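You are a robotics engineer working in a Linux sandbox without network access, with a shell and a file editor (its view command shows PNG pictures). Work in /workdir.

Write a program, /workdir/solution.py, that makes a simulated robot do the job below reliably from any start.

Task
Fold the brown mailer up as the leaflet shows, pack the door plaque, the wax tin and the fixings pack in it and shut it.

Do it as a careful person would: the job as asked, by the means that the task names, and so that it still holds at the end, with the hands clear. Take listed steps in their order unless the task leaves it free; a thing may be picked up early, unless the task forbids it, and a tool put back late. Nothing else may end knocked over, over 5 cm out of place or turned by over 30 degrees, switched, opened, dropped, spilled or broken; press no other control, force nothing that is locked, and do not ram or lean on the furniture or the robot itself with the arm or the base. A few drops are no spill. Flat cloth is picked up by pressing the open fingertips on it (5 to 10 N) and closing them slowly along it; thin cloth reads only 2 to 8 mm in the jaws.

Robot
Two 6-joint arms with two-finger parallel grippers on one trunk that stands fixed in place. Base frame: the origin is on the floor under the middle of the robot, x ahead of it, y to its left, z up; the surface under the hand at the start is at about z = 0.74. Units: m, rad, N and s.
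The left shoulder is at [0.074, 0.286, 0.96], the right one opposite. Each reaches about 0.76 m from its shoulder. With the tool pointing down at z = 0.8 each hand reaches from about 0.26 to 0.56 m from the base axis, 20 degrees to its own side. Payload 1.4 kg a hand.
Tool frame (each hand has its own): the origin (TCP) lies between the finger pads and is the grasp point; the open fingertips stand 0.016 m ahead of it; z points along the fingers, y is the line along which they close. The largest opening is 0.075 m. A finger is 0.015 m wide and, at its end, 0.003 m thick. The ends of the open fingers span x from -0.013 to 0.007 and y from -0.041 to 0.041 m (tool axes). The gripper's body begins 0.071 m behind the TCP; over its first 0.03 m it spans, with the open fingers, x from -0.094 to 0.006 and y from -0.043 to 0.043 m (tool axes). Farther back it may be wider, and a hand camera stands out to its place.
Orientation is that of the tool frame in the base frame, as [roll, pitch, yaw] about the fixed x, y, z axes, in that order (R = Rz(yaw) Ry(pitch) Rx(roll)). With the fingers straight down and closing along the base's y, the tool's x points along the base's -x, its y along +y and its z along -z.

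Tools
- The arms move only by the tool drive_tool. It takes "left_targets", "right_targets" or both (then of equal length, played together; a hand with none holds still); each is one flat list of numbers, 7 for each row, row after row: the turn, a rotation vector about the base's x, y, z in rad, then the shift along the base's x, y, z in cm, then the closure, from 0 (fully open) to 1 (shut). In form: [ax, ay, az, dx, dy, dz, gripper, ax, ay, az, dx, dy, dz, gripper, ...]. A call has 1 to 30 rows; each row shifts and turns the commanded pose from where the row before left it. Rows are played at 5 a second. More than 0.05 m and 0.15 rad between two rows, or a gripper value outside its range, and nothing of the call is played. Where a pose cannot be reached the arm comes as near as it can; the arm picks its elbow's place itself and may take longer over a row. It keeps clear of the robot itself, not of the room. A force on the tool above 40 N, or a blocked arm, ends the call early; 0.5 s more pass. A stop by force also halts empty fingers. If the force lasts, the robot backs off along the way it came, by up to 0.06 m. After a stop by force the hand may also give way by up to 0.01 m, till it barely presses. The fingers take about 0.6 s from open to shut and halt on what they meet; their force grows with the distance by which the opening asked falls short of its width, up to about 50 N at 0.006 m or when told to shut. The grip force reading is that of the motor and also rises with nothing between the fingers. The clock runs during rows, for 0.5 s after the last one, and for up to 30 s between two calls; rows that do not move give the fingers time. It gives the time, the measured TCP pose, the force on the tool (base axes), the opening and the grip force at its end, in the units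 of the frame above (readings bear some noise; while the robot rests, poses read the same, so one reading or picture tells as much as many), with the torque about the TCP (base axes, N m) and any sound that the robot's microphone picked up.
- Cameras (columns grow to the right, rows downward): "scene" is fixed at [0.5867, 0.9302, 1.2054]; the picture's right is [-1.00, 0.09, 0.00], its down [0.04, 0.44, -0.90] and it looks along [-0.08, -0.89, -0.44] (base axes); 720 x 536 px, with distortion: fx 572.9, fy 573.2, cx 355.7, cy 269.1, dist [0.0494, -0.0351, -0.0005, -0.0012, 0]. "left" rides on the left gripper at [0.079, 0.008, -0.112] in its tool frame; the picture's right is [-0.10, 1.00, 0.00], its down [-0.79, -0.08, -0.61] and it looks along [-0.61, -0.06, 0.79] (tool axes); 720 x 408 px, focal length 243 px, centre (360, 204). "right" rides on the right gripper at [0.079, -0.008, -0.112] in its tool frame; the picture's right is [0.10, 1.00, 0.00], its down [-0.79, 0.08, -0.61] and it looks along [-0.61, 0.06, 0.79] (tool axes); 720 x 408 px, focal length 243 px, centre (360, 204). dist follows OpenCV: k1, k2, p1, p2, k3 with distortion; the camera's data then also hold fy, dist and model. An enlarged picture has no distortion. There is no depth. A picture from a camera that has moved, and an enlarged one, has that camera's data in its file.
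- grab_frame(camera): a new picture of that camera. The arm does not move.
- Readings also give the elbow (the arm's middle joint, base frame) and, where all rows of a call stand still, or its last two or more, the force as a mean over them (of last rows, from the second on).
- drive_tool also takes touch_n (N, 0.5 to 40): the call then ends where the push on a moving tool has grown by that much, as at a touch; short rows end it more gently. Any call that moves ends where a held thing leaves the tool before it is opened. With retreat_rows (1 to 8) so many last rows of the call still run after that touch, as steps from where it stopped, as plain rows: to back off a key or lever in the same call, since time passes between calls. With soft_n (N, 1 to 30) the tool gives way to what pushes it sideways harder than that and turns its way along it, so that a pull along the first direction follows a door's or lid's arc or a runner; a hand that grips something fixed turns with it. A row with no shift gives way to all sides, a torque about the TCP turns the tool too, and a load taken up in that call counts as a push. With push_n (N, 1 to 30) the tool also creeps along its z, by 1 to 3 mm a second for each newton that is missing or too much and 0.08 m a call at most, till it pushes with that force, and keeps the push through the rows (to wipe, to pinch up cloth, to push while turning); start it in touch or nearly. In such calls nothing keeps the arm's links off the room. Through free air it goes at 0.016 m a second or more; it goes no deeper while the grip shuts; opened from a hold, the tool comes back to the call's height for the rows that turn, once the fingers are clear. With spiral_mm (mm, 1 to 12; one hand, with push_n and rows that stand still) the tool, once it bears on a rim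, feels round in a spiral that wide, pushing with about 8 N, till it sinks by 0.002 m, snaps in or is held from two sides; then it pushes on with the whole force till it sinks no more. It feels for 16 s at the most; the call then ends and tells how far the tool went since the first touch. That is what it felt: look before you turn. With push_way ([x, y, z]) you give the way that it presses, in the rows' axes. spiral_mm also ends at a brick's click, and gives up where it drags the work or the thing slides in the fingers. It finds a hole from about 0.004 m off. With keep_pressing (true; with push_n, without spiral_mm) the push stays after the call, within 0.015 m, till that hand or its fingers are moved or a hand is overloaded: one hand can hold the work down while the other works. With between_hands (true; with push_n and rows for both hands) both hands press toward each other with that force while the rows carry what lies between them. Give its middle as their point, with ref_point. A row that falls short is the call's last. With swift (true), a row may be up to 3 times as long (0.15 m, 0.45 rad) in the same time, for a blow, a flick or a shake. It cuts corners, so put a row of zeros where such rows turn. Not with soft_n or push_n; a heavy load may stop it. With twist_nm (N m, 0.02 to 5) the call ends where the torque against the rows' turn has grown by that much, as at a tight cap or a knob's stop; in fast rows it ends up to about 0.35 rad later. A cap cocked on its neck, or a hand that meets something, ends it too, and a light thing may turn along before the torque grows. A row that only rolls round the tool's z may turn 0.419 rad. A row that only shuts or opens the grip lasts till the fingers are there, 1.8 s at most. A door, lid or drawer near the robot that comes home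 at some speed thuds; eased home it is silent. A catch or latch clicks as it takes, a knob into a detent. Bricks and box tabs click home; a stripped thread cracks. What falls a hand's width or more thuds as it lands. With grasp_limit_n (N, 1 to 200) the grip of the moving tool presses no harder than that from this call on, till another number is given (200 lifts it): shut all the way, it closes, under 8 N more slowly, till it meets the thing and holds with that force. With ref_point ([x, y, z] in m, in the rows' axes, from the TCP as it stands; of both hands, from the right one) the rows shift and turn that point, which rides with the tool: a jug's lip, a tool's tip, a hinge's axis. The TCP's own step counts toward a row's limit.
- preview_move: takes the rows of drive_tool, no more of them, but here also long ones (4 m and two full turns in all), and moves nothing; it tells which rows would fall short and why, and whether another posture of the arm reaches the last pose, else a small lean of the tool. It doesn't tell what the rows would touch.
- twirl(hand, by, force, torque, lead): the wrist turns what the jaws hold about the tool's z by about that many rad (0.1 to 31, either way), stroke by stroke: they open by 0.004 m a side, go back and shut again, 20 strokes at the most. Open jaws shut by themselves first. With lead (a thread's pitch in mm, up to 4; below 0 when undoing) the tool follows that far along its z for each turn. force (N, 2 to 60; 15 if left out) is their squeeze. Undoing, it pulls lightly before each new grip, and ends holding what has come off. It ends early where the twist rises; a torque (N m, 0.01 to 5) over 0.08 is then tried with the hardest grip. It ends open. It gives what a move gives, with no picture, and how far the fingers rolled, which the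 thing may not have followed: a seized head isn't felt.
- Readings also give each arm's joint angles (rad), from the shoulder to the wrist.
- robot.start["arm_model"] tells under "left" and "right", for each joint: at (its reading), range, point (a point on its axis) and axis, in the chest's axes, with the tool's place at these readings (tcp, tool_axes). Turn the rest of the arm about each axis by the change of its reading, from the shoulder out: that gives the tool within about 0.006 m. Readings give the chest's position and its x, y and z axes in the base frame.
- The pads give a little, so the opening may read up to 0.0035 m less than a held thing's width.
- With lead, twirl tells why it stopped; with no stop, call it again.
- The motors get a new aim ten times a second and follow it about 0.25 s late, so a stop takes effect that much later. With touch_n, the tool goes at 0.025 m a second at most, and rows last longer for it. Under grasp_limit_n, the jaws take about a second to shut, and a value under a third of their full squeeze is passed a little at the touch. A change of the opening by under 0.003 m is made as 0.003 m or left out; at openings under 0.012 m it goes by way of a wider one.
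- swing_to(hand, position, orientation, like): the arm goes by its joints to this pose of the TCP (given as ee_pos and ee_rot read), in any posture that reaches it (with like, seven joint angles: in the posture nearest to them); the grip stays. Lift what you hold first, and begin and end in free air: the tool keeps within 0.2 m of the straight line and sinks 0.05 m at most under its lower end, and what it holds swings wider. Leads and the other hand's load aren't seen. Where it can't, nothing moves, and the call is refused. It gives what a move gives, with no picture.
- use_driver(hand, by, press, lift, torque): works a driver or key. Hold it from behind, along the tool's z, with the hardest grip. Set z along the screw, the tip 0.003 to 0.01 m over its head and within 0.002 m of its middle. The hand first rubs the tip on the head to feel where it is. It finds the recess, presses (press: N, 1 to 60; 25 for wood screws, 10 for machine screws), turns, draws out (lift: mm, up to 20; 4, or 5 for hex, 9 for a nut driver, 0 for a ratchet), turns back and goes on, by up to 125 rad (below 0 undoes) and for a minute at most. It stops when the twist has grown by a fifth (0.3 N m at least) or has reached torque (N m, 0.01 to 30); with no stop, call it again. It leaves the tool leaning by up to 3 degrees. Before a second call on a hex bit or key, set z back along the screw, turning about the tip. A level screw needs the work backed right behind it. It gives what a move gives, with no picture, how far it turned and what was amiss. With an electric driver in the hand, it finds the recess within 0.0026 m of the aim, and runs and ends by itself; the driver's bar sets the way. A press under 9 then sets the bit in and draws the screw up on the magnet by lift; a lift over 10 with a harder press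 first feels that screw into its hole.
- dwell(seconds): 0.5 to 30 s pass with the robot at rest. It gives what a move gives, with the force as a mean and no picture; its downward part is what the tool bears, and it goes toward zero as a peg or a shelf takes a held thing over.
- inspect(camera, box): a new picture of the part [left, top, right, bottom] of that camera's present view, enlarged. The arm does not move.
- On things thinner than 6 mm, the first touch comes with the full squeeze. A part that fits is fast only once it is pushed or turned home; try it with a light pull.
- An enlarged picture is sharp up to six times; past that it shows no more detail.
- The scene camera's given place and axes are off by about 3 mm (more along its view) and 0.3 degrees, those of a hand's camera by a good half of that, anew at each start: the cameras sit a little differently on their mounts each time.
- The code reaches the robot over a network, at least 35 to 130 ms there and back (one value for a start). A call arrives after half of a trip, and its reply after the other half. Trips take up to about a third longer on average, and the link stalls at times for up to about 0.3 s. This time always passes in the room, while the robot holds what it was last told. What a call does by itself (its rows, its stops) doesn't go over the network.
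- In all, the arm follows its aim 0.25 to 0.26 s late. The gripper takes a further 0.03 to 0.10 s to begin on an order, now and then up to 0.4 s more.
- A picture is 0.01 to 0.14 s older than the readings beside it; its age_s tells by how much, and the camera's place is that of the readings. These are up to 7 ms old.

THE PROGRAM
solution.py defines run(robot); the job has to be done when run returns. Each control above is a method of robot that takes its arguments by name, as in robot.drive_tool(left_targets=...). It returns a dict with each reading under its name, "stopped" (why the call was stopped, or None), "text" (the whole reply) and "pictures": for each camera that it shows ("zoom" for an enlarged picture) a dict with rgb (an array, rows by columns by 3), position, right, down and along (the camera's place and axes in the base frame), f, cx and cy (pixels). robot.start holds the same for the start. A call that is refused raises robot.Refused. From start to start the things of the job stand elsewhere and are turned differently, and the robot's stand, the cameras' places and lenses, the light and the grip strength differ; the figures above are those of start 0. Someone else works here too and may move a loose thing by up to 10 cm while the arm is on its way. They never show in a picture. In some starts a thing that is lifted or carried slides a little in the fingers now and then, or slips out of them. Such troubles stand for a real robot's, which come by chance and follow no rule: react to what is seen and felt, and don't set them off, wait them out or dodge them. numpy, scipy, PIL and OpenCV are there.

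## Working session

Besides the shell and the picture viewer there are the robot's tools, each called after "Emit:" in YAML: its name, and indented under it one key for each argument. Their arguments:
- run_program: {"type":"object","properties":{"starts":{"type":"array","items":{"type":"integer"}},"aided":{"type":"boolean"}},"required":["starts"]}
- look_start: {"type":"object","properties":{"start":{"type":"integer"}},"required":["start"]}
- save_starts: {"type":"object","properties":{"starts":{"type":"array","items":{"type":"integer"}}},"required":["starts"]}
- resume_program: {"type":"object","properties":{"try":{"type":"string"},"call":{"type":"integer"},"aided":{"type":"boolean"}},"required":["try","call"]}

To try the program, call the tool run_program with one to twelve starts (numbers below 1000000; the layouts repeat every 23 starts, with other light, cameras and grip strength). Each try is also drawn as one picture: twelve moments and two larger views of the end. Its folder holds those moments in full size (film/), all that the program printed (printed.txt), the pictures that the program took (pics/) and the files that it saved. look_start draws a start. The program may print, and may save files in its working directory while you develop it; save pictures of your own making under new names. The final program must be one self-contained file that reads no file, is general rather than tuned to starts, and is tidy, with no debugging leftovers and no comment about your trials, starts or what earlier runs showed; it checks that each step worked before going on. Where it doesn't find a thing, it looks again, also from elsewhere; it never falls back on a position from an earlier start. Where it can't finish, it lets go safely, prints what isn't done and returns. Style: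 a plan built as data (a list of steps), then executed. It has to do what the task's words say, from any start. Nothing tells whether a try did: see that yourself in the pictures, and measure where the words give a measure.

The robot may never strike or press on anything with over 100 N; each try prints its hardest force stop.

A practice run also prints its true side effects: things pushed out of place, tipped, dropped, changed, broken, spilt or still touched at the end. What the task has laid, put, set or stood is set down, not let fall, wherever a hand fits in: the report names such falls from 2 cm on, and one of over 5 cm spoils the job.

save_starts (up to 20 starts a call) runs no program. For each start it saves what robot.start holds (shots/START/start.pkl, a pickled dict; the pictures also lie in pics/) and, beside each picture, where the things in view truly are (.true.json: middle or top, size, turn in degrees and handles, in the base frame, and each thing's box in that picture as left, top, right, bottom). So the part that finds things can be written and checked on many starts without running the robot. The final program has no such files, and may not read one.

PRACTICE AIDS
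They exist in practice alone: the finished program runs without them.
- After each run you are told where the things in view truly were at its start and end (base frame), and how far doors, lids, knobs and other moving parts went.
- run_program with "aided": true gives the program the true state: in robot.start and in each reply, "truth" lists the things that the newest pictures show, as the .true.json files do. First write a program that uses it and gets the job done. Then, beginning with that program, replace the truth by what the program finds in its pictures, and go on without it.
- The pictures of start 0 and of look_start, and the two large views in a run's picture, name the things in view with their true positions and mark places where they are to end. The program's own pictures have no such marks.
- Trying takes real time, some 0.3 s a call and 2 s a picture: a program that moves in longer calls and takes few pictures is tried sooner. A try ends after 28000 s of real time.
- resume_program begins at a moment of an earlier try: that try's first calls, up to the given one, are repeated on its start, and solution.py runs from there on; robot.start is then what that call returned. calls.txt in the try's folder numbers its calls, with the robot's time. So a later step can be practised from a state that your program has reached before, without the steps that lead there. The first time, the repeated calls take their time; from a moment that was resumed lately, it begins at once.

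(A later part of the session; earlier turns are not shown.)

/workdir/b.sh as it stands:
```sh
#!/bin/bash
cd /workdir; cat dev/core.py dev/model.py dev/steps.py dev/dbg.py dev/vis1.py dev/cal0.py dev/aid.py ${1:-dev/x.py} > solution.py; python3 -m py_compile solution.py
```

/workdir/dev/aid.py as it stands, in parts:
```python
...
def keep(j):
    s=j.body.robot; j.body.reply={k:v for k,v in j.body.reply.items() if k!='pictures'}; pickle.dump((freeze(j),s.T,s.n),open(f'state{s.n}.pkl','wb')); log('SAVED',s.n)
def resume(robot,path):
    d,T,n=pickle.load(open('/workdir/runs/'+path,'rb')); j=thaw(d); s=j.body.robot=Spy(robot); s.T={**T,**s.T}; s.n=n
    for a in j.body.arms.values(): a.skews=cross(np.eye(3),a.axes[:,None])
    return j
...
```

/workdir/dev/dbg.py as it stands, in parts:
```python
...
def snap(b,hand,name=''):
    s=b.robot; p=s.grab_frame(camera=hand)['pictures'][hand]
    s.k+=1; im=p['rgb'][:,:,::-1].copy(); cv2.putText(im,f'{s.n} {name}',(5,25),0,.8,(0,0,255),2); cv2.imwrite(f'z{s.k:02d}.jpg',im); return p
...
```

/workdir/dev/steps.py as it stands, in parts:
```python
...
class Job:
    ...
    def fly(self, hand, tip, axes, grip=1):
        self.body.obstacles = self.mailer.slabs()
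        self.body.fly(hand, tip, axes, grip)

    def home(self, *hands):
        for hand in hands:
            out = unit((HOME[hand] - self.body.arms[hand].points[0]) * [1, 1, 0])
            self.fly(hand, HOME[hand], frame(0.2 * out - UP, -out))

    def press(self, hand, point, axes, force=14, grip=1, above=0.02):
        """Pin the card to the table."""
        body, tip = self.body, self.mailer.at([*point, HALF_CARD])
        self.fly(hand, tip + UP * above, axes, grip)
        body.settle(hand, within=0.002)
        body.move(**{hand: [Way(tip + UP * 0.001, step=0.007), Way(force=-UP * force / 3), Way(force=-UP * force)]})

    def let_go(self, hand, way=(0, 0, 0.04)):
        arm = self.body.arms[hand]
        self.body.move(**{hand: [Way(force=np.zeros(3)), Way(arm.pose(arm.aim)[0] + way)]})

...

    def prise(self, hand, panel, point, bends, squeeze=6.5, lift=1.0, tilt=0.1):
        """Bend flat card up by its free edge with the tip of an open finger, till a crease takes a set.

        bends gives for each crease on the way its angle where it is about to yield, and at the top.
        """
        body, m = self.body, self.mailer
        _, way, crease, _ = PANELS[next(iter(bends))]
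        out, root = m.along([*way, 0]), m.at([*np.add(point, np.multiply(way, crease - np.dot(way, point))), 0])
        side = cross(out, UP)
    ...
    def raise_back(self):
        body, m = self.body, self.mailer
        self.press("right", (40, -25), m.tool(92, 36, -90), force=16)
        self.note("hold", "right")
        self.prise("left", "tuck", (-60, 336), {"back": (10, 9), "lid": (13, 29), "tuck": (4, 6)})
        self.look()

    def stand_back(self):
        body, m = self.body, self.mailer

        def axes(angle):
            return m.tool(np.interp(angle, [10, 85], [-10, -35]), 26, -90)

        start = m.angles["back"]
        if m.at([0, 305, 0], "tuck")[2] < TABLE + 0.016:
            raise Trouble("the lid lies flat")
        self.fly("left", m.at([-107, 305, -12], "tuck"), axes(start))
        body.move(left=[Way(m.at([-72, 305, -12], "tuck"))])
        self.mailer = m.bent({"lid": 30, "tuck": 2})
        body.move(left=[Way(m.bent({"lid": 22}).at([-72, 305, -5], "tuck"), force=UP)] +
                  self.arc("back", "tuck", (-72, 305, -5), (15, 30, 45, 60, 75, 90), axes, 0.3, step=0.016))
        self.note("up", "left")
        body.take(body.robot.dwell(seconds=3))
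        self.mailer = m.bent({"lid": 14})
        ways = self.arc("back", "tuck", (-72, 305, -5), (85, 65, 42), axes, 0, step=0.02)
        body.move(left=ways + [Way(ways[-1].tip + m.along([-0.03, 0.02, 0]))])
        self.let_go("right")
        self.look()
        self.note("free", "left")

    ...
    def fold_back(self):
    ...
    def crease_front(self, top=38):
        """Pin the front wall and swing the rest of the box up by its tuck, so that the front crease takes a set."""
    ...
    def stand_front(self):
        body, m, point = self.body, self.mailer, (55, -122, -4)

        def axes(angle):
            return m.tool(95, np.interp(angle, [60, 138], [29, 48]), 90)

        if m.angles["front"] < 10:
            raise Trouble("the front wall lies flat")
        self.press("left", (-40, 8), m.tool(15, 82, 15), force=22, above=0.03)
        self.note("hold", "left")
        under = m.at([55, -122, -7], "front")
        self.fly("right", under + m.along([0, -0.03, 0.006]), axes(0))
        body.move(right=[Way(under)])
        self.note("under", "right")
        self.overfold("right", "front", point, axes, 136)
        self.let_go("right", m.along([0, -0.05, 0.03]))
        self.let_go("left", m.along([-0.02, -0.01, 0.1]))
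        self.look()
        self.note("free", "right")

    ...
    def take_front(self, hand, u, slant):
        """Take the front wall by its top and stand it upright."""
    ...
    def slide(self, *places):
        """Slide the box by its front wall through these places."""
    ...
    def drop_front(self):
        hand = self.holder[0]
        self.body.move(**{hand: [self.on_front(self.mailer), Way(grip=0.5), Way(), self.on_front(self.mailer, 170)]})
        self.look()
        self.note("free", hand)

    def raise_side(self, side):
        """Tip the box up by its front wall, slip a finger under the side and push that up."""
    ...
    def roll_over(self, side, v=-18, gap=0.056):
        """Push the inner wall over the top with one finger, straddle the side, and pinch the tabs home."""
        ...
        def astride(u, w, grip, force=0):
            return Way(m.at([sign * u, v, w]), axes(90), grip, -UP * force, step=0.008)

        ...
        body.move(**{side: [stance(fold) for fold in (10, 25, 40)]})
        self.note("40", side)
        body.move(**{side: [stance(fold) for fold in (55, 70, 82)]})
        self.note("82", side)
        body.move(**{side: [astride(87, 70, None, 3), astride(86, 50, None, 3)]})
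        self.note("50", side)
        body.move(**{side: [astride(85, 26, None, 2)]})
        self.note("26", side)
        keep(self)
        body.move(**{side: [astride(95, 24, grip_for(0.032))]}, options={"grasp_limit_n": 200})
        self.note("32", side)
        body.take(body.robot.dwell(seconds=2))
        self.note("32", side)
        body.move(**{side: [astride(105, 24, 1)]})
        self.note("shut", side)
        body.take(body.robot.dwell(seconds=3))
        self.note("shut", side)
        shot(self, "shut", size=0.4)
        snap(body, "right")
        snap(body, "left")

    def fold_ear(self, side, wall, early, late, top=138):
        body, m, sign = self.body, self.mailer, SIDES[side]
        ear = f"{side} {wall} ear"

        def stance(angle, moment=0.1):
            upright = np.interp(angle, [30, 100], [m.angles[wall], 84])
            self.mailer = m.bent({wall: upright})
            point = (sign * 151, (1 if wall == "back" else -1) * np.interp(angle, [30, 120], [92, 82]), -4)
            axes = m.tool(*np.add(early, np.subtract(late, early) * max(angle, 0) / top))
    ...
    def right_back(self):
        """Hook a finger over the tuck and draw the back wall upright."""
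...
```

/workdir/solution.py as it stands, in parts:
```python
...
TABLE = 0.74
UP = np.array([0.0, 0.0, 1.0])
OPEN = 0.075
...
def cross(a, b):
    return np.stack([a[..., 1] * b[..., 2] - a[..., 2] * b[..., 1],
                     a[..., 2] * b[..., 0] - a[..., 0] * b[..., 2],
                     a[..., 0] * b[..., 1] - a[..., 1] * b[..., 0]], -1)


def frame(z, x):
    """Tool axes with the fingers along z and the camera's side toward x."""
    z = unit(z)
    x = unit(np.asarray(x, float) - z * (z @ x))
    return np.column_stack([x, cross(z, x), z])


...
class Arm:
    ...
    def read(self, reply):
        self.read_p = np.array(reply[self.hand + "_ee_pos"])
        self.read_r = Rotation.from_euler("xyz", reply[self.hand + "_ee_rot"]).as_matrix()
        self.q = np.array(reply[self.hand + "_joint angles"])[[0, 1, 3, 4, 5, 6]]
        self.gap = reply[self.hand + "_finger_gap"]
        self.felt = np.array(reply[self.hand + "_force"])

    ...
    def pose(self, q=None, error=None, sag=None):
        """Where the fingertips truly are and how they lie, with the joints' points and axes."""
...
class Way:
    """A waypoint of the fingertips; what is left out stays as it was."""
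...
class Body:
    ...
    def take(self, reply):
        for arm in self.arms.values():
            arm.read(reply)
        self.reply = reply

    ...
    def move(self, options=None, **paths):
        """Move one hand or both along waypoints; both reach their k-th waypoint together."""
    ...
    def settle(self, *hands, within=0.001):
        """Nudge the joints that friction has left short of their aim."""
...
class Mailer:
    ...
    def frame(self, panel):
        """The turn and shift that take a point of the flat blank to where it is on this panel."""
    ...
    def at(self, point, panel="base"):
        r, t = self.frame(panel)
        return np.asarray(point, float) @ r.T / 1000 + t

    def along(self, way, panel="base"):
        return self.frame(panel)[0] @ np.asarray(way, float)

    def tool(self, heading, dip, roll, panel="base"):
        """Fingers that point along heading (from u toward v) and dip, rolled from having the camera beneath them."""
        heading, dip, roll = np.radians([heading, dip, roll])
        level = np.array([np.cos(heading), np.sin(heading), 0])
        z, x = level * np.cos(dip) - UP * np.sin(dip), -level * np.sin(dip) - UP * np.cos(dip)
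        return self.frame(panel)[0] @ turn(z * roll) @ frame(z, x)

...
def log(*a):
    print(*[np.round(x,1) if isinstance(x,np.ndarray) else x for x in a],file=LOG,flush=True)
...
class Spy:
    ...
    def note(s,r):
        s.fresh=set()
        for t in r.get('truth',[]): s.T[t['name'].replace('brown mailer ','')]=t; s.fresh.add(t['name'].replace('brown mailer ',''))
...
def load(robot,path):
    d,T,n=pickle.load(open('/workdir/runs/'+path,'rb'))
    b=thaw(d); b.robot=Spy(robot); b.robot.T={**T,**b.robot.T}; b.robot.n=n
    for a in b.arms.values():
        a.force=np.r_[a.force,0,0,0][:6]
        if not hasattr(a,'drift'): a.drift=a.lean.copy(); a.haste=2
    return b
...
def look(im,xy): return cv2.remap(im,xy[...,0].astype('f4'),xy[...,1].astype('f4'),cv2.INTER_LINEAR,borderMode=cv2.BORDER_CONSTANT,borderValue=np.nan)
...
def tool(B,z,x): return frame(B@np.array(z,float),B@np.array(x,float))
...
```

```bash
cd /workdir; for s in 8 0 3 13 17 20; do echo == $s; grep -v "dragged\|SAVED\|^left\|^right" runs/058_start$s/log.txt | cut -c1-190; done
```

```text
== 8
#113 t168 laid |  | 409,188,-26.0  
#117 t178 hold R[31,-33,-9] e[-9,-8,-11] F[1,0,15] |  | 409,188,-25.7  
#124 t190 down L[-60,304,5] e[0,-1,2] F[-2,-2,5] gap74.6/0N |  | 409,188,-26.0  
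#125 t192 in L[-59,297,5] e[2,-2,3] F[1,8,2] gap75.0/1N |  | 409,188,-26.0  
#126 t198 yield L[-59,280,91] e[1,-1,-5] F[1,7,1] gap75.0/1N | back=9 lid=12 tuck=4 | 409,188,-26.0  
#127 t200 up L[-51,219,129] e[4,-35,-12] F[1,2,1] gap74.8/0N |  | 408,187,-25.0  
#128 t205 held L[-52,218,128] e[4,-36,-13] F[2,2,0] gap74.8/0N |  | 408,187,-25.0  
#129 t210 free L[-57,311,98] e[-2,-2,-2] F[1,2,0] gap74.8/0N |  | 408,187,-25.0  MISS 24
TROUBLE the lid lies flat
== 0
#74 t88 laid |  | 404,185,-27.2  
#78 t98 hold R[36,-31,-7] e[-4,-6,-10] F[1,0,13] |  | 404,185,-27.2  
#85 t109 down L[-60,304,5] e[-1,0,3] F[1,-1,8] gap74.8/0N |  | 404,185,-27.0  
#86 t111 in L[-57,297,5] e[2,-1,3] F[0,7,3] gap75.1/1N |  | 404,185,-27.0  
#87 t116 yield L[-56,282,90] e[-3,-2,-6] F[-1,6,0] gap75.1/2N | back=9 lid=12 tuck=5 | 402,183,-26.0  
#88 t118 up L[-49,221,127] e[5,-35,-13] F[3,2,1] gap74.8/0N |  | 402,183,-26.0  
#89 t123 held L[-50,220,127] e[4,-36,-13] F[1,2,2] gap74.8/0N |  | 402,183,-26.0  
#90 t128 free L[-55,313,99] e[-1,-1,-1] F[2,2,0] gap74.8/0N |  | 402,183,-26.0  MISS 15
TROUBLE the lid lies flat
== 3
#119 t169 laid |  | 399,191,-26.0  
#123 t179 hold R[35,-30,-5] e[-4,-5,-8] F[-1,-5,18] |  | 400,191,-26.0  
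#130 t189 down L[-60,303,3] e[1,-1,1] F[-2,-2,4] gap75.0/0N |  | 400,192,-26.0  
#131 t191 in L[-59,296,4] e[1,-1,1] F[0,6,3] gap75.0/0N |  | 400,192,-26.0  
#132 t197 yield L[-57,279,95] e[-2,-4,-1] F[1,7,1] gap75.0/0N | back=10 lid=12 tuck=5 | 398,190,-25.0  
#133 t199 up L[-63,209,134] e[-8,-46,-6] F[2,2,1] gap75.0/0N |  | 398,189,-25.0  
#134 t203 held L[-63,209,135] e[-7,-46,-6] F[1,2,0] gap75.0/0N |  | 398,189,-25.0  
#135 t209 free L[-53,317,103] e[1,3,2] F[-1,-2,-1] gap75.0/0N |  | 398,189,-25.0  
TROUBLE the lid lies flat
== 13
#103 t142 laid |  | 406,185,-26.0  
#107 t152 hold R[35,-31,-10] e[-5,-6,-12] F[-1,-1,15] |  | 406,185,-26.0  
#114 t162 down L[-59,305,3] e[1,0,1] F[1,2,7] gap74.6/0N |  | 406,185,-26.0  
#115 t165 in L[-58,295,5] e[2,-4,2] F[1,9,3] gap75.0/2N |  | 406,185,-26.0  
#116 t170 yield L[-53,280,92] e[1,-2,-4] F[-2,6,1] gap75.0/2N | back=9 lid=12 tuck=5 | 405,185,-25.0  
#117 t172 up L[-48,236,131] e[6,-18,-10] F[1,1,0] gap74.8/0N | lid=2 LW=1 | 405,185,-25.0  
#118 t177 held L[-45,219,130] e[9,-35,-10] F[2,2,1] gap74.8/0N | lid=2 LW=1 | 405,185,-25.0  
#119 t182 free L[-58,307,93] e[-4,-4,-7] F[0,-1,-1] gap74.8/0N | lid=2 LW=1 | 405,185,-25.0  MISS 14
TROUBLE the lid lies flat
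== 17
#110 t151 laid |  | 406,184,-24.8  
#115 t162 hold R[37,-31,-6] e[-3,-6,-9] F[-2,-5,18] |  | 406,184,-24.8  
#122 t173 down L[-61,303,1] e[0,-1,-1] F[-1,-1,4] gap75.0/0N |  | 406,184,-25.0  
#123 t175 in L[-60,297,1] e[1,-2,-1] F[1,8,4] gap75.0/1N |  | 406,184,-25.0  
#124 t180 yield L[-62,280,92] e[0,-2,-4] F[0,7,0] gap75.0/0N | back=9 lid=12 tuck=5 | 406,183,-25.0  
#125 t183 up L[-63,250,137] e[-1,-3,-4] F[1,8,2] gap75.0/1N | back=7 lid=30 tuck=7 | 406,183,-25.0  
#126 t187 held L[-62,248,138] e[-1,-5,-3] F[1,7,3] gap75.0/0N | back=4 lid=35 tuck=7 | 406,183,-25.0  
#127 t192 free L[-62,313,98] e[-1,2,-3] F[1,1,0] gap75.0/0N | lid=10 | 406,183,-25.0  
#131 t207 up L[-75,-16,218] e[-3,-3,0] F[1,2,1] | back=88 lid=34 tuck=2 | 406,184,-24.0  
#134 t217 free L[-99,238,182] e[-1,-1,-2] F[0,-1,1] | back=41 lid=16 tuck=1 | 406,183,-24.0  
#141 t227 behind L[-4,120,27] e[-4,-1,-4] F[1,1,0] | back=43 lid=16 tuck=1 | 406,183,-24.0  MISS 14
#146 t236 top L[-6,8,36] e[-6,-4,2] F[-3,2,12] | back=147 lid=-10 tuck=-1 RBE=-28 LBE=-28 | 406,183,-23.7  
#147 t245 held L[-6,8,36] e[-6,-4,1] F[-2,2,10] R[33,-56,-8] e[-7,-7,-10] F[-2,-2,20] | back=148 lid=-10 tuck=-1 RBE=-29 LBE=-29 | 406,183,-23.7  
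#151 t251 free L[-11,131,104] e[-1,-1,2] F[-2,-2,1] | back=85 tuck=-1 LBE=-13 | 404,180,-24.0  
#159 t266 grasp L[-6,86,244] e[0,0,-3] F[0,1,1] gap2.5/21N R[36,-90,-4] e[-3,-3,-6] F[-1,-4,17] | back=85 | 405,181,-24.0  
#161 t276 reared L[-8,-87,287] e[-2,-2,-2] F[-1,2,-3] gap2.5/20N R[36,-74,-4] e[-4,-3,-7] F[-2,-4,17] | front=39 back=85 tuck=-1 RBE=-13 RO=2 | 399,167,-24.0 tilt40 
#165 t285 free L[-3,87,299] e[1,0,1] F[-1,-1,-1] gap44.5/0N R[34,-142,40] e[-3,-2,-3] F[0,0,-1] | front=20 back=85 | 406,184,-23.0  
#169 t292 hold L[-43,7,-1] e[-3,-1,-4] F[1,0,22] | front=20 back=85 LBE=-13 | 406,184,-23.0  
#173 t302 under R[59,-119,28] e[5,3,16] F[0,-4,7] | front=20 back=85 LBE=-13 | 406,184,-22.5  
#178 t312 top R[53,-30,37] e[-1,0,-4] F[1,2,-1] | front=20 back=85 RBE=-13 LBE=-13 | 406,184,-22.5  
#179 t321 held L[-43,7,-2] e[-4,-1,-4] F[1,1,20] R[54,-30,38] e[-1,0,-3] F[1,1,-1] | front=20 back=85 RBE=-13 LBE=-13 | 406,184,-22.5  
#183 t327 free R[53,-137,80] e[-2,-1,-3] F[0,2,-1] | front=20 back=85 LBE=-13 | 406,184,-23.0  
== 20
#96 t134 laid |  | 409,191,-24.0  
#103 t147 hold R[38,-31,-6] e[-2,-6,-8] F[-2,-6,19] |  | 409,191,-24.0  
#110 t159 down L[-59,304,3] e[1,0,1] F[1,1,6] gap74.8/0N |  | 409,191,-24.0  
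#111 t161 in L[-58,296,3] e[3,-2,1] F[0,8,3] gap75.1/0N |  | 410,191,-24.0  
#112 t167 yield L[-59,279,92] e[1,-1,-4] F[0,6,0] gap75.1/0N | back=9 lid=12 tuck=5 | 409,191,-24.0  
#113 t169 up L[-60,251,138] e[1,-1,-3] F[1,7,3] gap75.1/0N | back=8 lid=29 tuck=7 | 409,191,-24.0  
#114 t173 held L[-60,248,139] e[0,-4,-2] F[2,6,3] gap75.1/0N | back=4 lid=34 tuck=7 | 409,191,-24.0  
#115 t179 free L[-61,314,97] e[0,3,-4] F[1,2,0] gap75.1/0N | lid=10 | 409,191,-24.0  
#119 t194 up L[-76,-19,217] e[-2,-3,-1] F[0,2,-1] | back=90 lid=32 tuck=1 | 412,192,-25.0  
#122 t204 free L[-108,233,183] e[-1,0,-1] F[-1,-2,-1] | back=43 lid=15 tuck=1 | 411,192,-25.0  
#129 t214 behind L[-5,118,30] e[-5,-3,-3] F[2,2,-1] | back=45 lid=15 tuck=1 | 411,192,-25.0  MISS 17
#134 t223 top L[-7,8,37] e[-7,-5,2] F[-2,3,12] | back=148 lid=-10 tuck=-2 RBE=-28 LBE=-28 | 411,192,-24.9  
#135 t232 held L[-7,7,36] e[-7,-6,1] F[-2,2,12] R[35,-56,-8] e[-4,-7,-11] F[-2,-4,19] | back=149 lid=-12 tuck=-2 RBE=-34 LBE=-34 | 411,192,-24.9  
#139 t239 free L[-10,132,103] e[-1,-1,1] F[-2,-2,-1] | back=87 tuck=-1 RBE=-16 LBE=-16 | 409,189,-25.0  
#147 t255 grasp L[-6,80,245] e[0,2,-2] F[0,-1,1] gap2.4/58N R[36,-91,-5] e[-4,-5,-8] F[-1,-4,17] | back=86 RBE=-16 | 410,190,-25.0  
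#149 t263 reared L[-7,-93,283] e[-2,-2,-2] F[-1,3,-2] gap2.4/20N R[37,-75,-4] e[-3,-4,-7] F[0,-5,16] | front=39 back=87 tuck=-1 RBE=-16 RO=1 | 405,177,-26.0 tilt39 
#153 t273 free L[-5,81,299] e[1,0,1] F[-1,-1,-1] gap45.6/0N R[32,-142,39] e[-2,-3,-4] F[-1,1,-1] | front=19 back=86 tuck=1 | 413,190,-23.7  
#159 t282 hold L[-44,6,-1] e[-4,-2,-3] F[1,0,22] | front=19 back=86 LBE=-16 | 413,190,-23.7  
#163 t293 under R[53,-123,10] e[-2,-2,-2] F[-1,-1,2] | front=20 back=86 LBE=-16 | 413,190,-23.7  
#168 t303 top R[56,-32,45] e[2,3,3] F[1,1,2] | front=129 back=86 RBE=-16 LBE=-16 | 415,193,-21.9  
#169 t311 held L[-44,6,-1] e[-4,0,-4] F[0,0,23] R[55,-33,44] e[2,2,3] F[1,0,2] | front=128 back=86 RBE=-16 LBE=-16 | 415,193,-21.9  
#173 t318 free R[51,-143,78] e[1,-2,-4] F[1,2,0] | front=75 back=86 tuck=1 LBE=-16 | 415,193,-22.0  
```

```bash
cd /workdir
python3 - <<'E'
s=open('dev/aid.py').read()
s+='''def found(robot):
    import glob
    for f in sorted(glob.glob('/workdir/runs/*/state*.pkl'),reverse=True):
        try: r=pickle.load(open(f,'rb'))[0][2]['body'][2]['reply']
        except Exception: continue
        if abs(r['clock']-robot.start['clock'])<.6 and np.allclose(r['left_ee_pos']+r['right_ee_pos'],robot.start['left_ee_pos']+robot.start['right_ee_pos'],atol=.0005):
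            j=resume(robot,f[14:]); j.body.worst=0; j.body.obstacles=[]; log('FROM',f[14:]); return j,f[14:]
'''
open('dev/aid.py','w').write(s)
s=open('dev/steps.py').read()
a=s.index('    def prise'); b=s.index('    def stand_back')
s=s[:a]+'''    def raise_back(self, squeeze=10.5):
        """Bend the flat lid up by the tuck's edge with the tip of an open finger, till its crease takes a set."""
        body, m = self.body, self.mailer
        out = m.along([0, 1, 0])
        axes = frame(-UP - 0.1 * out, m.along([-1, 0, 0]))
        across = axes[:, 1] * np.sign(axes[:, 1] @ out) * OPEN / 2

        def stance(part, effort=1.0, down=0.0):
            back, lid, tuck, slant = [np.interp(part, [0, 1, 2], [0, *values]) for values in ((6, 1), (14, 32), (8, 8.5), (0.23, 0.26))]
            bent = m.bent({"back": back, "lid": lid, "tuck": tuck})
            force = bent.along([0, -1, slant], "tuck") * squeeze * effort - UP * down
            return Way(bent.at([-60, 336, -1.2], "tuck") - across, axes, force=np.r_[force, cross(across, force)],
                       step=np.interp(part, [0.04, 0.2, 0.6], [0.001, 0.003, 0.006]))

        self.press("right", (40, -25), m.tool(92, 36, -90), force=18)
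        self.note("hold", "right")
        first = stance(0)
        self.fly("left", first.tip + out * 0.006 + UP * 0.016, axes, 0)
        body.settle("left")
        body.move(left=[Way(first.tip + out * 0.006, step=0.003), Way(force=-UP * 2), Way()])
        self.note("down", "left")
        body.move(left=[Way(first.tip, step=0.003)] + [stance(0, effort, 2.5) for effort in np.linspace(0, 1, 7)] + [Way()])
        self.note("in", "left")
        body.move(left=[stance(0, down=1.2), stance(0)] + [stance(part) for part in (0.04, 0.2, 0.6, 1)])
        self.note("yield", "left")
        body.move(left=[stance(part) for part in (1.5, 2)])
        self.note("up", "left")
        body.take(body.robot.dwell(seconds=4))
        self.note("held", "left", "right")
        rest = stance(0.6, 0)
        body.move(left=[stance(1, 0.6), rest, Way(rest.tip + out * 0.02), Way(rest.tip + out * 0.02 + UP * 0.03)])
        self.look()
        self.note("free", "left")

'''+s[b:]
s=s.replace('''        under = m.at([55, -122, -7], "front")
        self.fly("right", under + m.along([0, -0.03, 0.006]), axes(0))
        body.move(right=[Way(under)])
''','''        self.fly("right", m.at([55, -152, 16]), axes(0))
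        low = self.feel_table("right") + UP * 0.006
        body.move(right=[Way(low, force=np.zeros(3)), Way(low + m.along([0, 0.03, 0]), step=0.008)])
''')
s=s.replace('''    def let_go(''','''    def feel_table(self, hand):
        """Set the fingertips lightly on the table and tell where they read then."""
        arm = self.body.arms[hand]
        self.body.move(**{hand: [Way(np.r_[arm.pose(arm.aim)[0][:2], TABLE], step=0.004), Way(force=-UP * 2.5), Way()]})
        self.note("table", hand)
        return np.r_[arm.pose(arm.aim)[0][:2], arm.pose()[0][2]]

    def let_go(''')
open('dev/steps.py','w').write(s)
E
grep -n "def run" -A14 runs/047_start8/solution.py runs/049_start8/solution.py runs/051_start8/solution.py runs/052_start8/solution.py | cut -d- -f3- | cut -c1-260; grep SAVED runs/058_*/log.txt
```

```text
runs/047_start8/solution.py:870:def run(robot):
    j=resume(robot,'046_start8/state126.pkl'); b=j.body; b.worst=0; b.obstacles=[]
    j.home('right')
    j.carry('left',-70,77,[(.39,.31,-40),(.385,.31,-88)]); shot(j,'P2',size=.6); keep(j)
    j.let_go('left',(0,.05,.03))
    j.press('right',(55,-5),j.mailer.tool(160,42,90),force=20); j.note('hold','right')
    j.fold_ear('left','back',(25,45,200))
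    j.fold_ear('left','front',(18,33,-95))
    j.let_go('right',j.mailer.along([.03,0,.04])); shot(j,'end'); keep(j)

runs/049_start8/solution.py:888:def run(robot):
    j=resume(robot,'047_start8/state132.pkl'); b=j.body; b.worst=0; b.obstacles=[]
    j.let_go('left',(0,.05,.03))
    j.press('right',(70,-5),j.mailer.tool(160,42,90),force=18); j.note('hold','right')
    j.fold_ear('left','back',(20,45,230),(22,50,215))
    j.fold_ear('left','front',(28,25,-65),(14,35,-85))
    j.let_go('right',j.mailer.along([.1,0,.08])); keep(j)
    j.press('left',(-40,-10),j.mailer.tool(20,65,0),force=18); j.note('hold','left')
    j.fold_ear('right','back',(188,21,-62),(166,37,-52))
    j.fold_ear('right','front',(172,29,-45),(195,28,-58))
    j.let_go('left',(0,.03,.12)); j.note('end'); shot(j,'end'); keep(j)

runs/051_start8/solution.py:897:def run(robot):
    j=resume(robot,'049_start8/state157.pkl'); b=j.body; b.worst=0; b.obstacles=[]
    j.press('left',(-40,-10),j.mailer.tool(20,65,0),force=16); j.note('hold','left')
    j.fold_ear('right','back',(188,21,-62),(166,37,-52))
    j.fold_ear('right','front',(180,29,-50),(195,28,-58),128)
    j.let_go('left',(0,.03,.12)); j.note('end'); shot(j,'end'); keep(j)

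runs/052_start8/solution.py:980:def run(robot):
    j=resume(robot,'051_start8/state184.pkl'); b=j.body; b.worst=0; b.obstacles=[]
    j.take_front('left',-45,77); j.slide((.385,.35,-87)); j.raise_side('right'); j.home('right'); j.slide((.38,.145,-90)); j.drop_front(); j.let_go('left',(0,.15,.04)); keep(j)
    j.take_front('right',45,-68); j.raise_side('left'); keep(j); j.roll_over('left'); shot(j,'end'); keep(j)
runs/058_start0/log.txt:SAVED 62
runs/058_start0/log.txt:SAVED 74
runs/058_start13/log.txt:SAVED 62
runs/058_start13/log.txt:SAVED 103
runs/058_start17/log.txt:SAVED 62
runs/058_start17/log.txt:SAVED 110
runs/058_start17/log.txt:SAVED 134
runs/058_start17/log.txt:SAVED 151
runs/058_start17/log.txt:SAVED 183
runs/058_start20/log.txt:SAVED 62
runs/058_start20/log.txt:SAVED 96
runs/058_start20/log.txt:SAVED 122
runs/058_start20/log.txt:SAVED 139
runs/058_start20/log.txt:SAVED 173
runs/058_start3/log.txt:SAVED 62
runs/058_start3/log.txt:SAVED 119
runs/058_start8/log.txt:SAVED 62
runs/058_start8/log.txt:SAVED 113
```

```bash
cd /workdir && python3 - <<'E'
s=open('dev/steps.py').read()
s=s.replace('        keep(self)\n        body.move(**{side: [astride(95','        keep(self)\n        body.move(**{side: [astride(95')
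s=s.replace('''        snap(body, "right")
        snap(body, "left")
''','')
s=s.replace("late, top=138)","late, top=128)")
open('dev/steps.py','w').write(s)
E
cat > dev/x.py <<'E'
def walls(j):
    j.raise_back(); j.stand_back(); j.fold_back(); keep(j); j.crease_front(); j.stand_front(); keep(j)
def ears(j):
    j.home('right'); j.take_front('left',-70,77); j.slide((.39,.31,-40),(.385,.31,-88)); j.drop_front(); j.let_go('left',(0,.05,.03)); keep(j)
    j.press('right',(70,-5),j.mailer.tool(160,42,90),force=18); j.note('hold','right')
    j.fold_ear('left','back',(20,45,230),(22,50,215))
    j.fold_ear('left','front',(28,25,-65),(14,35,-85))
    j.let_go('right',j.mailer.along([.1,0,.08])); keep(j)
    j.press('left',(-40,-10),j.mailer.tool(20,65,0),force=16); j.note('hold','left')
    j.fold_ear('right','back',(188,21,-62),(166,37,-52))
    j.fold_ear('right','front',(180,29,-50),(195,28,-58))
    j.let_go('left',(0,.03,.12)); j.note('end'); keep(j)
def sides(j):
    j.take_front('left',-45,77); j.slide((.385,.35,-87)); j.raise_side('right'); j.home('right'); j.slide((.385,.145,-90)); j.drop_front(); j.let_go('left',(0,.15,.04)); keep(j)
    j.take_front('right',45,-68); j.raise_side('left'); keep(j); j.right_back(); keep(j)
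def run(robot):
    j,p=found(robot); b=j.body
    try:
        if 'start20' in p: ears(j); sides(j); j.roll_over('left'); keep(j)
        else: walls(j)
    except Trouble as e: log('TROUBLE',e)
E
./b.sh
```

```text
(no output)
```

Emit:
resume_program:
  try: "058_start20"
  call: 173
  aided: true

```text
start 20: the program ran to its end; ended at 594 s after 118 calls; force stops 0; side effects: mailer front is still touched; mailer left side is still touched; mailer left inner is still touched; picture: runs/059_start20/film.png
truly, at the start (base frame, m): brown mailer middle [0.36, 0.133, 0.741], turned -57.0 degrees; door plaque middle [0.31, -0.181, 0.765], turned -156.0 degrees; brown mailer inside top [0.363, 0.135, 0.743], turned -57.0 degrees; wax tin middle [0.338, -0.256, 0.765], turned -159.0 degrees; fixings pack middle [0.367, -0.33, 0.765], turned -164.0 degrees; order board middle [0.338, -0.256, 0.748], turned -159.0 degrees; brown mailer front wall middle [0.273, 0.077, 0.741], turned to 0.0 degrees (shut 90.0, open 0.0); brown mailer right front ear middle [0.348, -0.036, 0.741], turned to -0.0 degrees (shut 90.0, open 0.0); brown mailer left front ear middle [0.201, 0.19, 0.741], turned to -0.0 degrees (shut 90.0, open 0.0); brown mailer right outer wall middle [0.439, 0.011, 0.741], turned to 0.0 degrees (shut 90.0, open 0.0); brown mailer right inner wall middle [0.482, -0.055, 0.741], turned to 0.0 degrees (shut 90.0, open 0.0); brown mailer right wall top middle [0.461, -0.022, 0.741], turned to 0.0 degrees (shut 90.0, open 0.0); brown mailer left outer wall middle [0.28, 0.254, 0.741], turned to 0.0 degrees (shut 90.0, open 0.0); brown mailer back wall middle [0.446, 0.189, 0.741], turned to -0.0 degrees (shut 90.0, open 0.0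); brown mailer left wall top middle [0.258, 0.288, 0.741], turned to 0.0 degrees (shut 90.0, open 0.0); brown mailer right back ear middle [0.519, 0.075, 0.741], turned to 0.0 degrees (shut 90.0, open 0.0)
truly, at the end (base frame, m): brown mailer middle [0.391, 0.148, 0.742], turned -90.0 degrees; door plaque middle [0.31, -0.181, 0.765], turned -156.0 degrees; brown mailer inside top [0.395, 0.148, 0.743], turned -90.0 degrees; wax tin middle [0.338, -0.256, 0.765], turned -159.0 degrees; fixings pack middle [0.367, -0.33, 0.765], turned -164.0 degrees; brown mailer left front ear middle [0.352, 0.253, 0.779], turned to 89.6 degrees (shut 90.0, open 0.0); brown mailer left outer wall middle [0.391, 0.256, 0.778], turned to 89.9 degrees (shut 90.0, open 0.0); brown mailer left inner wall middle [0.391, 0.25, 0.781], turned to 109.6 degrees (shut 90.0, open 0.0); brown mailer left wall top middle [0.391, 0.253, 0.816], turned to 70.5 degrees (shut 90.0, open 0.0); brown mailer front wall middle [0.322, 0.148, 0.778], turned to 86.0 degrees (shut 90.0, open 0.0); brown mailer left back ear middle [0.43, 0.253, 0.779], turned to 89.6 degrees (shut 90.0, open 0.0); brown mailer right front ear middle [0.352, 0.038, 0.779], turned to 80.7 degrees (shut 90.0, open 0.0); brown mailer right outer wall middle [0.391, 0.01, 0.764], turned to 37.0 degrees (shut 90.0, open 0.0); brown mailer right back ear middle [0.431, 0.038, 0.779], turned to 79.8 degrees (shut 90.0, open 0.0); brown mailer right wall top middle [0.391, -0.021, 0.788], turned to 1.1 degrees (shut 90.0, open 0.0); brown mailer back wall middle [0.46, 0.148, 0.778], turned to 85.2 degrees (shut 90.0, open 0.0)
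truly, parts that move: brown mailer front wall turns from 90 (shut) to 0 (open) degrees: 0 at the start, 0 to 129.7 on the way, 86 at the end; brown mailer right front ear turns from 90 (shut) to 0 (open) degrees: -0 at the start, -0 to 131.7 on the way, 80.7 at the end; brown mailer left front ear turns from 90 (shut) to 0 (open) degrees: -0 at the start, -0 to 146.4 on the way, 89.6 at the end; brown mailer right outer wall turns from 90 (shut) to 0 (open) degrees: 0 at the start, 0 to 82.6 on the way, 37 at the end; brown mailer right inner wall turns from 90 (shut) to 0 (open) degrees: 0 at the start, 0 to 7.4 on the way, 1.1 at the end; brown mailer right wall top turns from 90 (shut) to 0 (open) degrees: 0 at the start, 0 to 8.1 on the way, 1.1 at the end; brown mailer left outer wall turns from 90 (shut) to 0 (open) degrees: 0 at the start, 0 to 90.3 on the way, 89.9 at the end; brown mailer back wall turns from 90 (shut) to 0 (open) degrees: -0 at the start, -0 to 148.6 on the way, 85.2 at the end
```

Emit:
resume_program:
  try: "058_start0"
  call: 74
  aided: true

```text
start 0: the program ran to its end; ended at 126 s after 14 calls; force stops 0; side effects: mailer is still touched; picture: runs/060_start0/film.png
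truly, at the start (base frame, m): brown mailer middle [0.434, 0.152, 0.741], turned -29.0 degrees; door plaque middle [0.393, -0.33, 0.765], turned 16.0 degrees; brown mailer inside top [0.435, 0.155, 0.743], turned -29.0 degrees; wax tin middle [0.374, -0.252, 0.765], turned 13.0 degrees; fixings pack middle [0.356, -0.174, 0.765], turned 8.0 degrees; order board middle [0.374, -0.252, 0.748], turned 13.0 degrees; brown mailer left front ear middle [0.266, 0.128, 0.741], turned to -0.0 degrees (shut 90.0, open 0.0); brown mailer front wall middle [0.384, 0.062, 0.741], turned to 0.0 degrees (shut 90.0, open 0.0); brown mailer left outer wall middle [0.307, 0.222, 0.741], turned to -0.0 degrees (shut 90.0, open 0.0); brown mailer left wall top middle [0.272, 0.241, 0.741], turned to 0.0 degrees (shut 90.0, open 0.0); brown mailer left inner wall middle [0.237, 0.26, 0.741], turned to -0.0 degrees (shut 90.0, open 0.0); brown mailer right front ear middle [0.502, -0.003, 0.741], turned to -0.0 degrees (shut 90.0, open 0.0); brown mailer left back ear middle [0.365, 0.306, 0.741], turned to 0.0 degrees (shut 90.0, open 0.0); brown mailer back wall middle [0.484, 0.242, 0.741], turned to -0.0 degrees (shut 90.0, open 0.0); brown mailer right outer wall middle [0.56, 0.082, 0.741], turned to 0.0 degrees (shut 90.0, open 0.0); brown mailer right wall top middle [0.595, 0.062, 0.741], turned to 0.0 degrees (shut 90.0, open 0.0)
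truly, at the end (base frame, m): brown mailer middle [0.404, 0.185, 0.741], turned -27.0 degrees; door plaque middle [0.393, -0.33, 0.765], turned 16.0 degrees; brown mailer inside top [0.406, 0.189, 0.743], turned -27.0 degrees; wax tin middle [0.374, -0.252, 0.765], turned 13.0 degrees; fixings pack middle [0.356, -0.174, 0.765], turned 8.0 degrees; brown mailer front wall middle [0.357, 0.094, 0.742], turned to 0.0 degrees (shut 90.0, open 0.0); brown mailer right outer wall middle [0.533, 0.119, 0.742], turned to 0.0 degrees (shut 90.0, open 0.0); brown mailer right front ear middle [0.477, 0.033, 0.742], turned to 0.0 degrees (shut 90.0, open 0.0); brown mailer tuck flap middle [0.542, 0.454, 0.742], turned to 0.0 degrees (shut 90.0, open 0.0); brown mailer right wall top middle [0.568, 0.101, 0.742], turned to -0.0 degrees (shut 90.0, open 0.0); brown mailer left lid wing middle [0.387, 0.425, 0.742], turned to 0.0 degrees (shut 90.0, open 0.0); brown mailer lid middle [0.497, 0.367, 0.742], turned to -0.0 degrees (shut 90.0, open 0.0); brown mailer back wall middle [0.451, 0.277, 0.742], turned to 0.0 degrees (shut 90.0, open 0.0); brown mailer right back ear middle [0.57, 0.214, 0.742], turned to 0.0 degrees (shut 90.0, open 0.0); brown mailer right inner wall middle [0.603, 0.083, 0.742], turned to -0.0 degrees (shut 90.0, open 0.0); brown mailer left front ear middle [0.237, 0.157, 0.742], turned to 0.0 degrees (shut 90.0, open 0.0)
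truly, parts that move: brown mailer left front ear turns from 90 (shut) to 0 (open) degrees: -0 at the start, -0 to -0 on the way, 0 at the end; brown mailer front wall turns from 90 (shut) to 0 (open) degrees: 0 at the start, 0 to 0 on the way, 0 at the end; brown mailer left outer wall turns from 90 (shut) to 0 (open) degrees: -0 at the start, -0 to -0 on the way, 0 at the end; brown mailer left wall top turns from 90 (shut) to 0 (open) degrees: 0 at the start, 0 to 0 on the way, -0 at the end; brown mailer left inner wall turns from 90 (shut) to 0 (open) degrees: -0 at the start, -0 to -0 on the way, -0 at the end; brown mailer right front ear turns from 90 (shut) to 0 (open) degrees: -0 at the start, -0 to -0 on the way, 0 at the end; brown mailer left back ear turns from 90 (shut) to 0 (open) degrees: 0 at the start, 0 to 0 on the way, 0 at the end; brown mailer back wall turns from 90 (shut) to 0 (open) degrees: -0 at the start, -0 to -0 on the way, 0 at the end
```

```bash
cd /workdir; for d in runs/059* runs/060*; do echo == $d; cut -c1-200 $d/log.txt; done
```

```text
== runs/059_start20
FROM 058_start20/state173.pkl
#181 t330 grasp L[-73,-71,54] e[-2,4,-1] F[1,0,0] gap2.7/39N | front=85 back=85 LBE=-16 | 417,200,-21.0  
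#182 t335 there L[-74,-67,55] e[-3,1,0] F[0,-1,1] gap2.7/39N | front=86 back=81 LBE=-16 | 387,312,-86.0  
#183 t338 free L[-72,-71,103] e[-1,1,0] F[1,1,-1] gap37.8/0N | front=75 back=81 tuck=1 LBE=-16 | 385,309,-88.0  
SAVED 184
#188 t349 hold R[75,-10,-6] e[5,-5,-9] F[4,-3,19] | front=75 back=81 RBE=-16 | 385,309,-87.6  
#194 t361 behind L[-144,103,22] e[-1,0,0] F[1,0,-1] | front=75 back=83 RBE=-16 | 385,309,-87.6  
#195 t364 half L[-106,15,24] e[9,-10,-1] F[-2,1,-2] | front=75 back=86 RBE=-16 LBE=96 | 385,310,-87.3  
#197 t372 top L[-71,27,19] e[7,-4,0] F[0,1,-1] | front=75 back=80 RBE=-16 LBE=132 | 385,310,-87.3  
#199 t375 free L[-141,21,46] e[1,-1,-2] F[0,1,-1] | front=75 RBE=-16 LBE=77 | 385,310,-87.3  
#203 t390 behind L[-151,-91,23] e[0,0,-1] F[1,-1,0] | front=75 back=80 RBE=-16 | 385,310,-87.3  
#204 t393 half L[-113,-27,25] e[4,-1,-1] F[-3,0,-1] | front=77 back=80 RBE=-16 LFE=84 LBE=77 | 385,310,-87.3  
#206 t402 top L[-73,-35,20] e[7,-6,1] F[-2,1,-1] | front=71 back=80 RBE=-16 LFE=146 LBE=77 | 385,310,-87.3  
#208 t405 free L[-149,-37,43] e[0,1,-1] F[1,-1,0] | front=71 back=80 RBE=-16 LFE=86 LBE=77 | 385,310,-87.3  
SAVED 209
#214 t419 hold L[-40,-15,3] e[0,-5,0] F[0,-1,20] | front=71 back=80 RBE=-16 LFE=86 LBE=77 | 385,310,-87.3  
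#222 t434 behind R[146,102,20] e[2,1,-2] F[1,0,-1] | front=71 back=82 RBE=-12 LFE=86 LBE=77 | 385,310,-87.3  
#223 t437 half R[110,14,24] e[-7,-10,-1] F[1,0,-1] | front=71 back=83 RBE=86 LFE=86 LBE=77 | 385,310,-87.3  
#225 t445 top R[75,33,28] e[-4,4,8] F[3,-2,1] | front=71 back=76 RBE=129 LFE=86 LBE=77 | 385,310,-87.3  
#227 t448 free R[153,26,37] e[3,0,-5] F[-1,2,-1] | front=71 back=74 RBE=74 LFE=86 LBE=77 | 385,310,-87.3  
#231 t459 behind R[152,-92,22] e[1,1,-1] F[1,-1,1] | front=71 back=74 RBE=74 LFE=86 LBE=77 | 385,310,-87.3  
#232 t462 half R[113,-22,35] e[-4,4,7] F[2,-2,0] | front=73 back=74 RFE=82 RBE=74 LFE=86 LBE=77 | 385,310,-87.3  
#234 t470 top R[74,-38,24] e[-5,-9,4] F[2,-1,0] | front=71 back=74 RFE=132 RBE=74 LFE=86 LBE=77 | 385,310,-87.3  
#236 t473 free R[153,-26,37] e[2,0,-7] F[-1,1,-1] | front=67 back=74 RFE=77 RBE=74 LFE=86 LBE=77 | 385,310,-87.3  
#237 t476 end | front=67 RFE=77 RBE=74 LFE=86 LBE=77 | 385,310,-87.3  
SAVED 237
#243 t485 grasp L[-45,-71,56] e[-1,13,1] F[0,-1,1] gap2.7/39N | front=83 back=74 RFE=77 RBE=74 LFE=86 LBE=77 | 399,312,-87.1 tilt1 
#244 t486 there L[-47,-68,55] e[-1,1,0] F[1,-1,0] gap2.7/38N | front=86 back=74 RFE=77 RBE=74 LFE=86 LBE=77 | 385,349,-86.8  
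#248 t496 under R[239,-36,9] e[0,-1,0] F[1,-2,1] L[-45,-62,103] e[-1,-1,-1] F[0,0,-1] gap2.7/38N | front=66 back=74 RFE=77 RBE=74 LFE=86 LBE=77 | 387,352,-86.3 tilt21 
#250 t498 down R[239,-28,16] e[1,1,-2] F[0,-1,0] L[-47,-67,54] e[-2,-2,-1] F[-1,0,7] gap2.7/39N | front=87 back=74 RFE=77 RBE=74 RO=9 RT=5 RI=4 LFE=86 LBE=77 | 381,351,-86.3  
#252 t508 up R[113,-32,133] e[-4,-3,3] F[3,-3,0] L[-47,-67,54] e[-2,-2,-1] F[0,1,8] gap2.7/39N | front=87 back=74 RFE=89 RBE=87 RO=83 RT=7 RI=6 LFE=86 LBE=77 | 382,351,-86.0  
#254 t511 free R[250,-28,77] e[2,0,-6] F[-1,2,0] | front=87 back=74 RFE=83 RBE=74 RO=44 RT=1 RI=1 LFE=86 LBE=77 | 381,351,-86.6  
#257 t519 there L[-46,-69,53] e[-4,-1,-1] F[-1,-1,1] gap2.7/34N | front=86 back=74 RFE=82 RBE=74 LFE=86 LBE=77 | 385,149,-89.0  
#258 t521 free L[-44,-70,104] e[-2,3,0] F[0,0,-1] gap37.8/0N | front=75 back=74 RFE=77 RBE=74 RO=41 LFE=86 LBE=77 | 387,149,-89.2  
SAVED 259
#265 t534 grasp R[45,-72,59] e[-2,10,4] F[1,-1,0] gap2.7/39N | front=82 back=74 RFE=77 RBE=74 RO=41 RT=1 RI=1 LFE=86 | 401,150,-89.7 tilt2 
#269 t544 under L[-236,-39,8] e[1,-3,-1] F[-1,1,-1] R[46,-64,100] e[0,1,-4] F[1,-1,-1] gap2.7/39N | front=67 RFE=77 RBE=74 RO=40 RT=1 RI=1 LFE=86 LBE=77 | 393,150,-89.2 tilt20 
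#271 t546 down L[-236,-37,17] e[1,-3,-2] F[-2,1,-2] R[44,-71,53] e[-1,1,-2] F[1,1,9] gap2.7/39N | front=86 back=74 RFE=82 RBE=74 RO=40 RT=1 RI=1 LFE=86 LO=10 LT=5 LI=5 | 390,149,-89.5  
#273 t556 up L[-113,-36,130] e[3,-2,0] F[-1,1,1] R[45,-71,53] e[0,1,-2] F[0,0,8] gap2.7/39N | front=86 RFE=82 RBE=74 RO=40 RT=1 LFE=89 LBE=87 LO=83 LT=7 LI=6 | 390,149,-89.7  
#275 t559 free L[-248,-34,84] e[-1,1,0] F[1,-2,1] | front=86 back=74 RFE=82 RBE=74 RO=40 RT=1 RI=1 LFE=86 LO=44 LT=1 LI=1 | 390,149,-89.7  
SAVED 275
#278 t567 drawn L[-52,65,245] e[-1,1,-1] F[-1,2,1] | front=86 back=90 lid=7 RFE=81 RBE=85 RO=38 RT=1 RI=1 | 390,149,-90.0  
#279 t569 free L[-49,166,282] e[2,5,4] F[0,-2,0] | front=86 back=87 lid=2 RFE=81 RBE=82 RO=38 RT=1 RI=1 LFE=86 | 390,149,-90.0  
SAVED 279
#282 t578 upright L[-130,-17,110] e[6,-6,-2] F[-2,0,0] gap55.6/0N | front=86 RFE=81 RBE=78 RO=38 RT=1 LFE=90 LBE=90 LO=90 LT=3 LI=3 | 390,149,-89.7  
#283 t580 40 L[-100,-21,104] e[5,-6,-4] F[-1,1,2] gap55.6/0N | front=86 RFE=81 RBE=78 RO=38 RT=1 LFE=90 LBE=90 LO=90 LT=35 LI=13 | 390,149,-89.7  
#284 t582 82 L[-87,-25,77] e[0,-7,-6] F[0,0,2] gap55.6/0N | front=86 RFE=81 RBE=78 RO=38 RT=1 LFE=90 LBE=90 LO=90 LT=78 LI=12 | 390,149,-89.7  
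#285 t583 50 L[-89,-24,47] e[-3,-7,-3] F[0,-1,4] gap55.6/0N | front=86 RFE=81 RBE=79 RO=37 RT=1 LFE=90 LBE=90 LO=90 LT=90 LI=38 | 390,149,-89.7  
#286 t585 26 L[-85,-21,25] e[0,-3,-1] F[0,0,4] gap55.6/0N | front=86 back=85 RFE=81 RBE=79 RO=37 RT=1 LFE=90 LBE=90 LO=90 LT=92 LI=48 | 390,149,-89.7  
SAVED 286
#287 t586 32 L[-95,-20,23] e[0,-3,-1] F[0,-1,2] gap32.1/1N | front=86 back=85 RFE=81 RBE=80 RO=37 RT=1 LFE=90 LBE=90 LO=90 LT=94 LI=63 | 390,149,-89.7  
#288 t589 32 L[-94,-20,23] e[1,-2,-1] F[-1,-1,1] gap32.1/1N | front=86 back=85 RFE=81 RBE=80 RO=37 RT=1 LFE=90 LBE=90 LO=90 LT=94 LI=63 | 390,149,-89.7  
#289 t590 shut L[-105,-20,24] e[1,-1,0] F[2,-1,2] gap8.6/58N | front=86 back=85 RFE=81 RBE=80 RO=37 RT=1 LFE=90 LBE=90 LO=90 LT=70 LI=110 | 391,148,-90.0  
#290 t594 shut L[-106,-20,24] e[0,-1,0] F[2,0,0] gap8.4/58N | front=86 back=85 RFE=81 RBE=80 RO=37 RT=1 LFE=90 LBE=90 LO=90 LT=70 LI=110 | 391,148,-90.0  
SAVED 291
== runs/060_start0
FROM 058_start0/state74.pkl
#78 t98 hold R[35,-32,-9] e[-5,-7,-11] F[-1,-3,17] |  | 404,185,-27.2  
#83 t108 down L[-62,303,7] e[-3,-2,5] F[-2,-2,5] gap74.5/0N |  | 404,185,-27.0  
#84 t110 in L[-57,268,12] e[2,-31,9] F[1,6,7] gap75.1/1N |  | 404,185,-27.0  
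#85 t115 yield L[-60,215,73] e[-1,-68,-13] F[2,1,-1] gap74.8/0N |  | 404,185,-27.0  
#86 t117 up L[-55,202,99] e[4,-60,-20] F[2,2,0] gap74.8/0N |  | 404,185,-27.0  
#87 t122 held L[-55,201,99] e[4,-61,-20] F[2,2,0] gap74.8/0N R[35,-32,-9] e[-5,-7,-11] F[-1,-4,18] |  | 404,185,-27.0  
#88 t126 free L[-62,311,77] e[-2,-2,-6] F[2,3,0] gap74.8/0N |  | 404,185,-27.0  MISS 17
TROUBLE the lid lies flat
```

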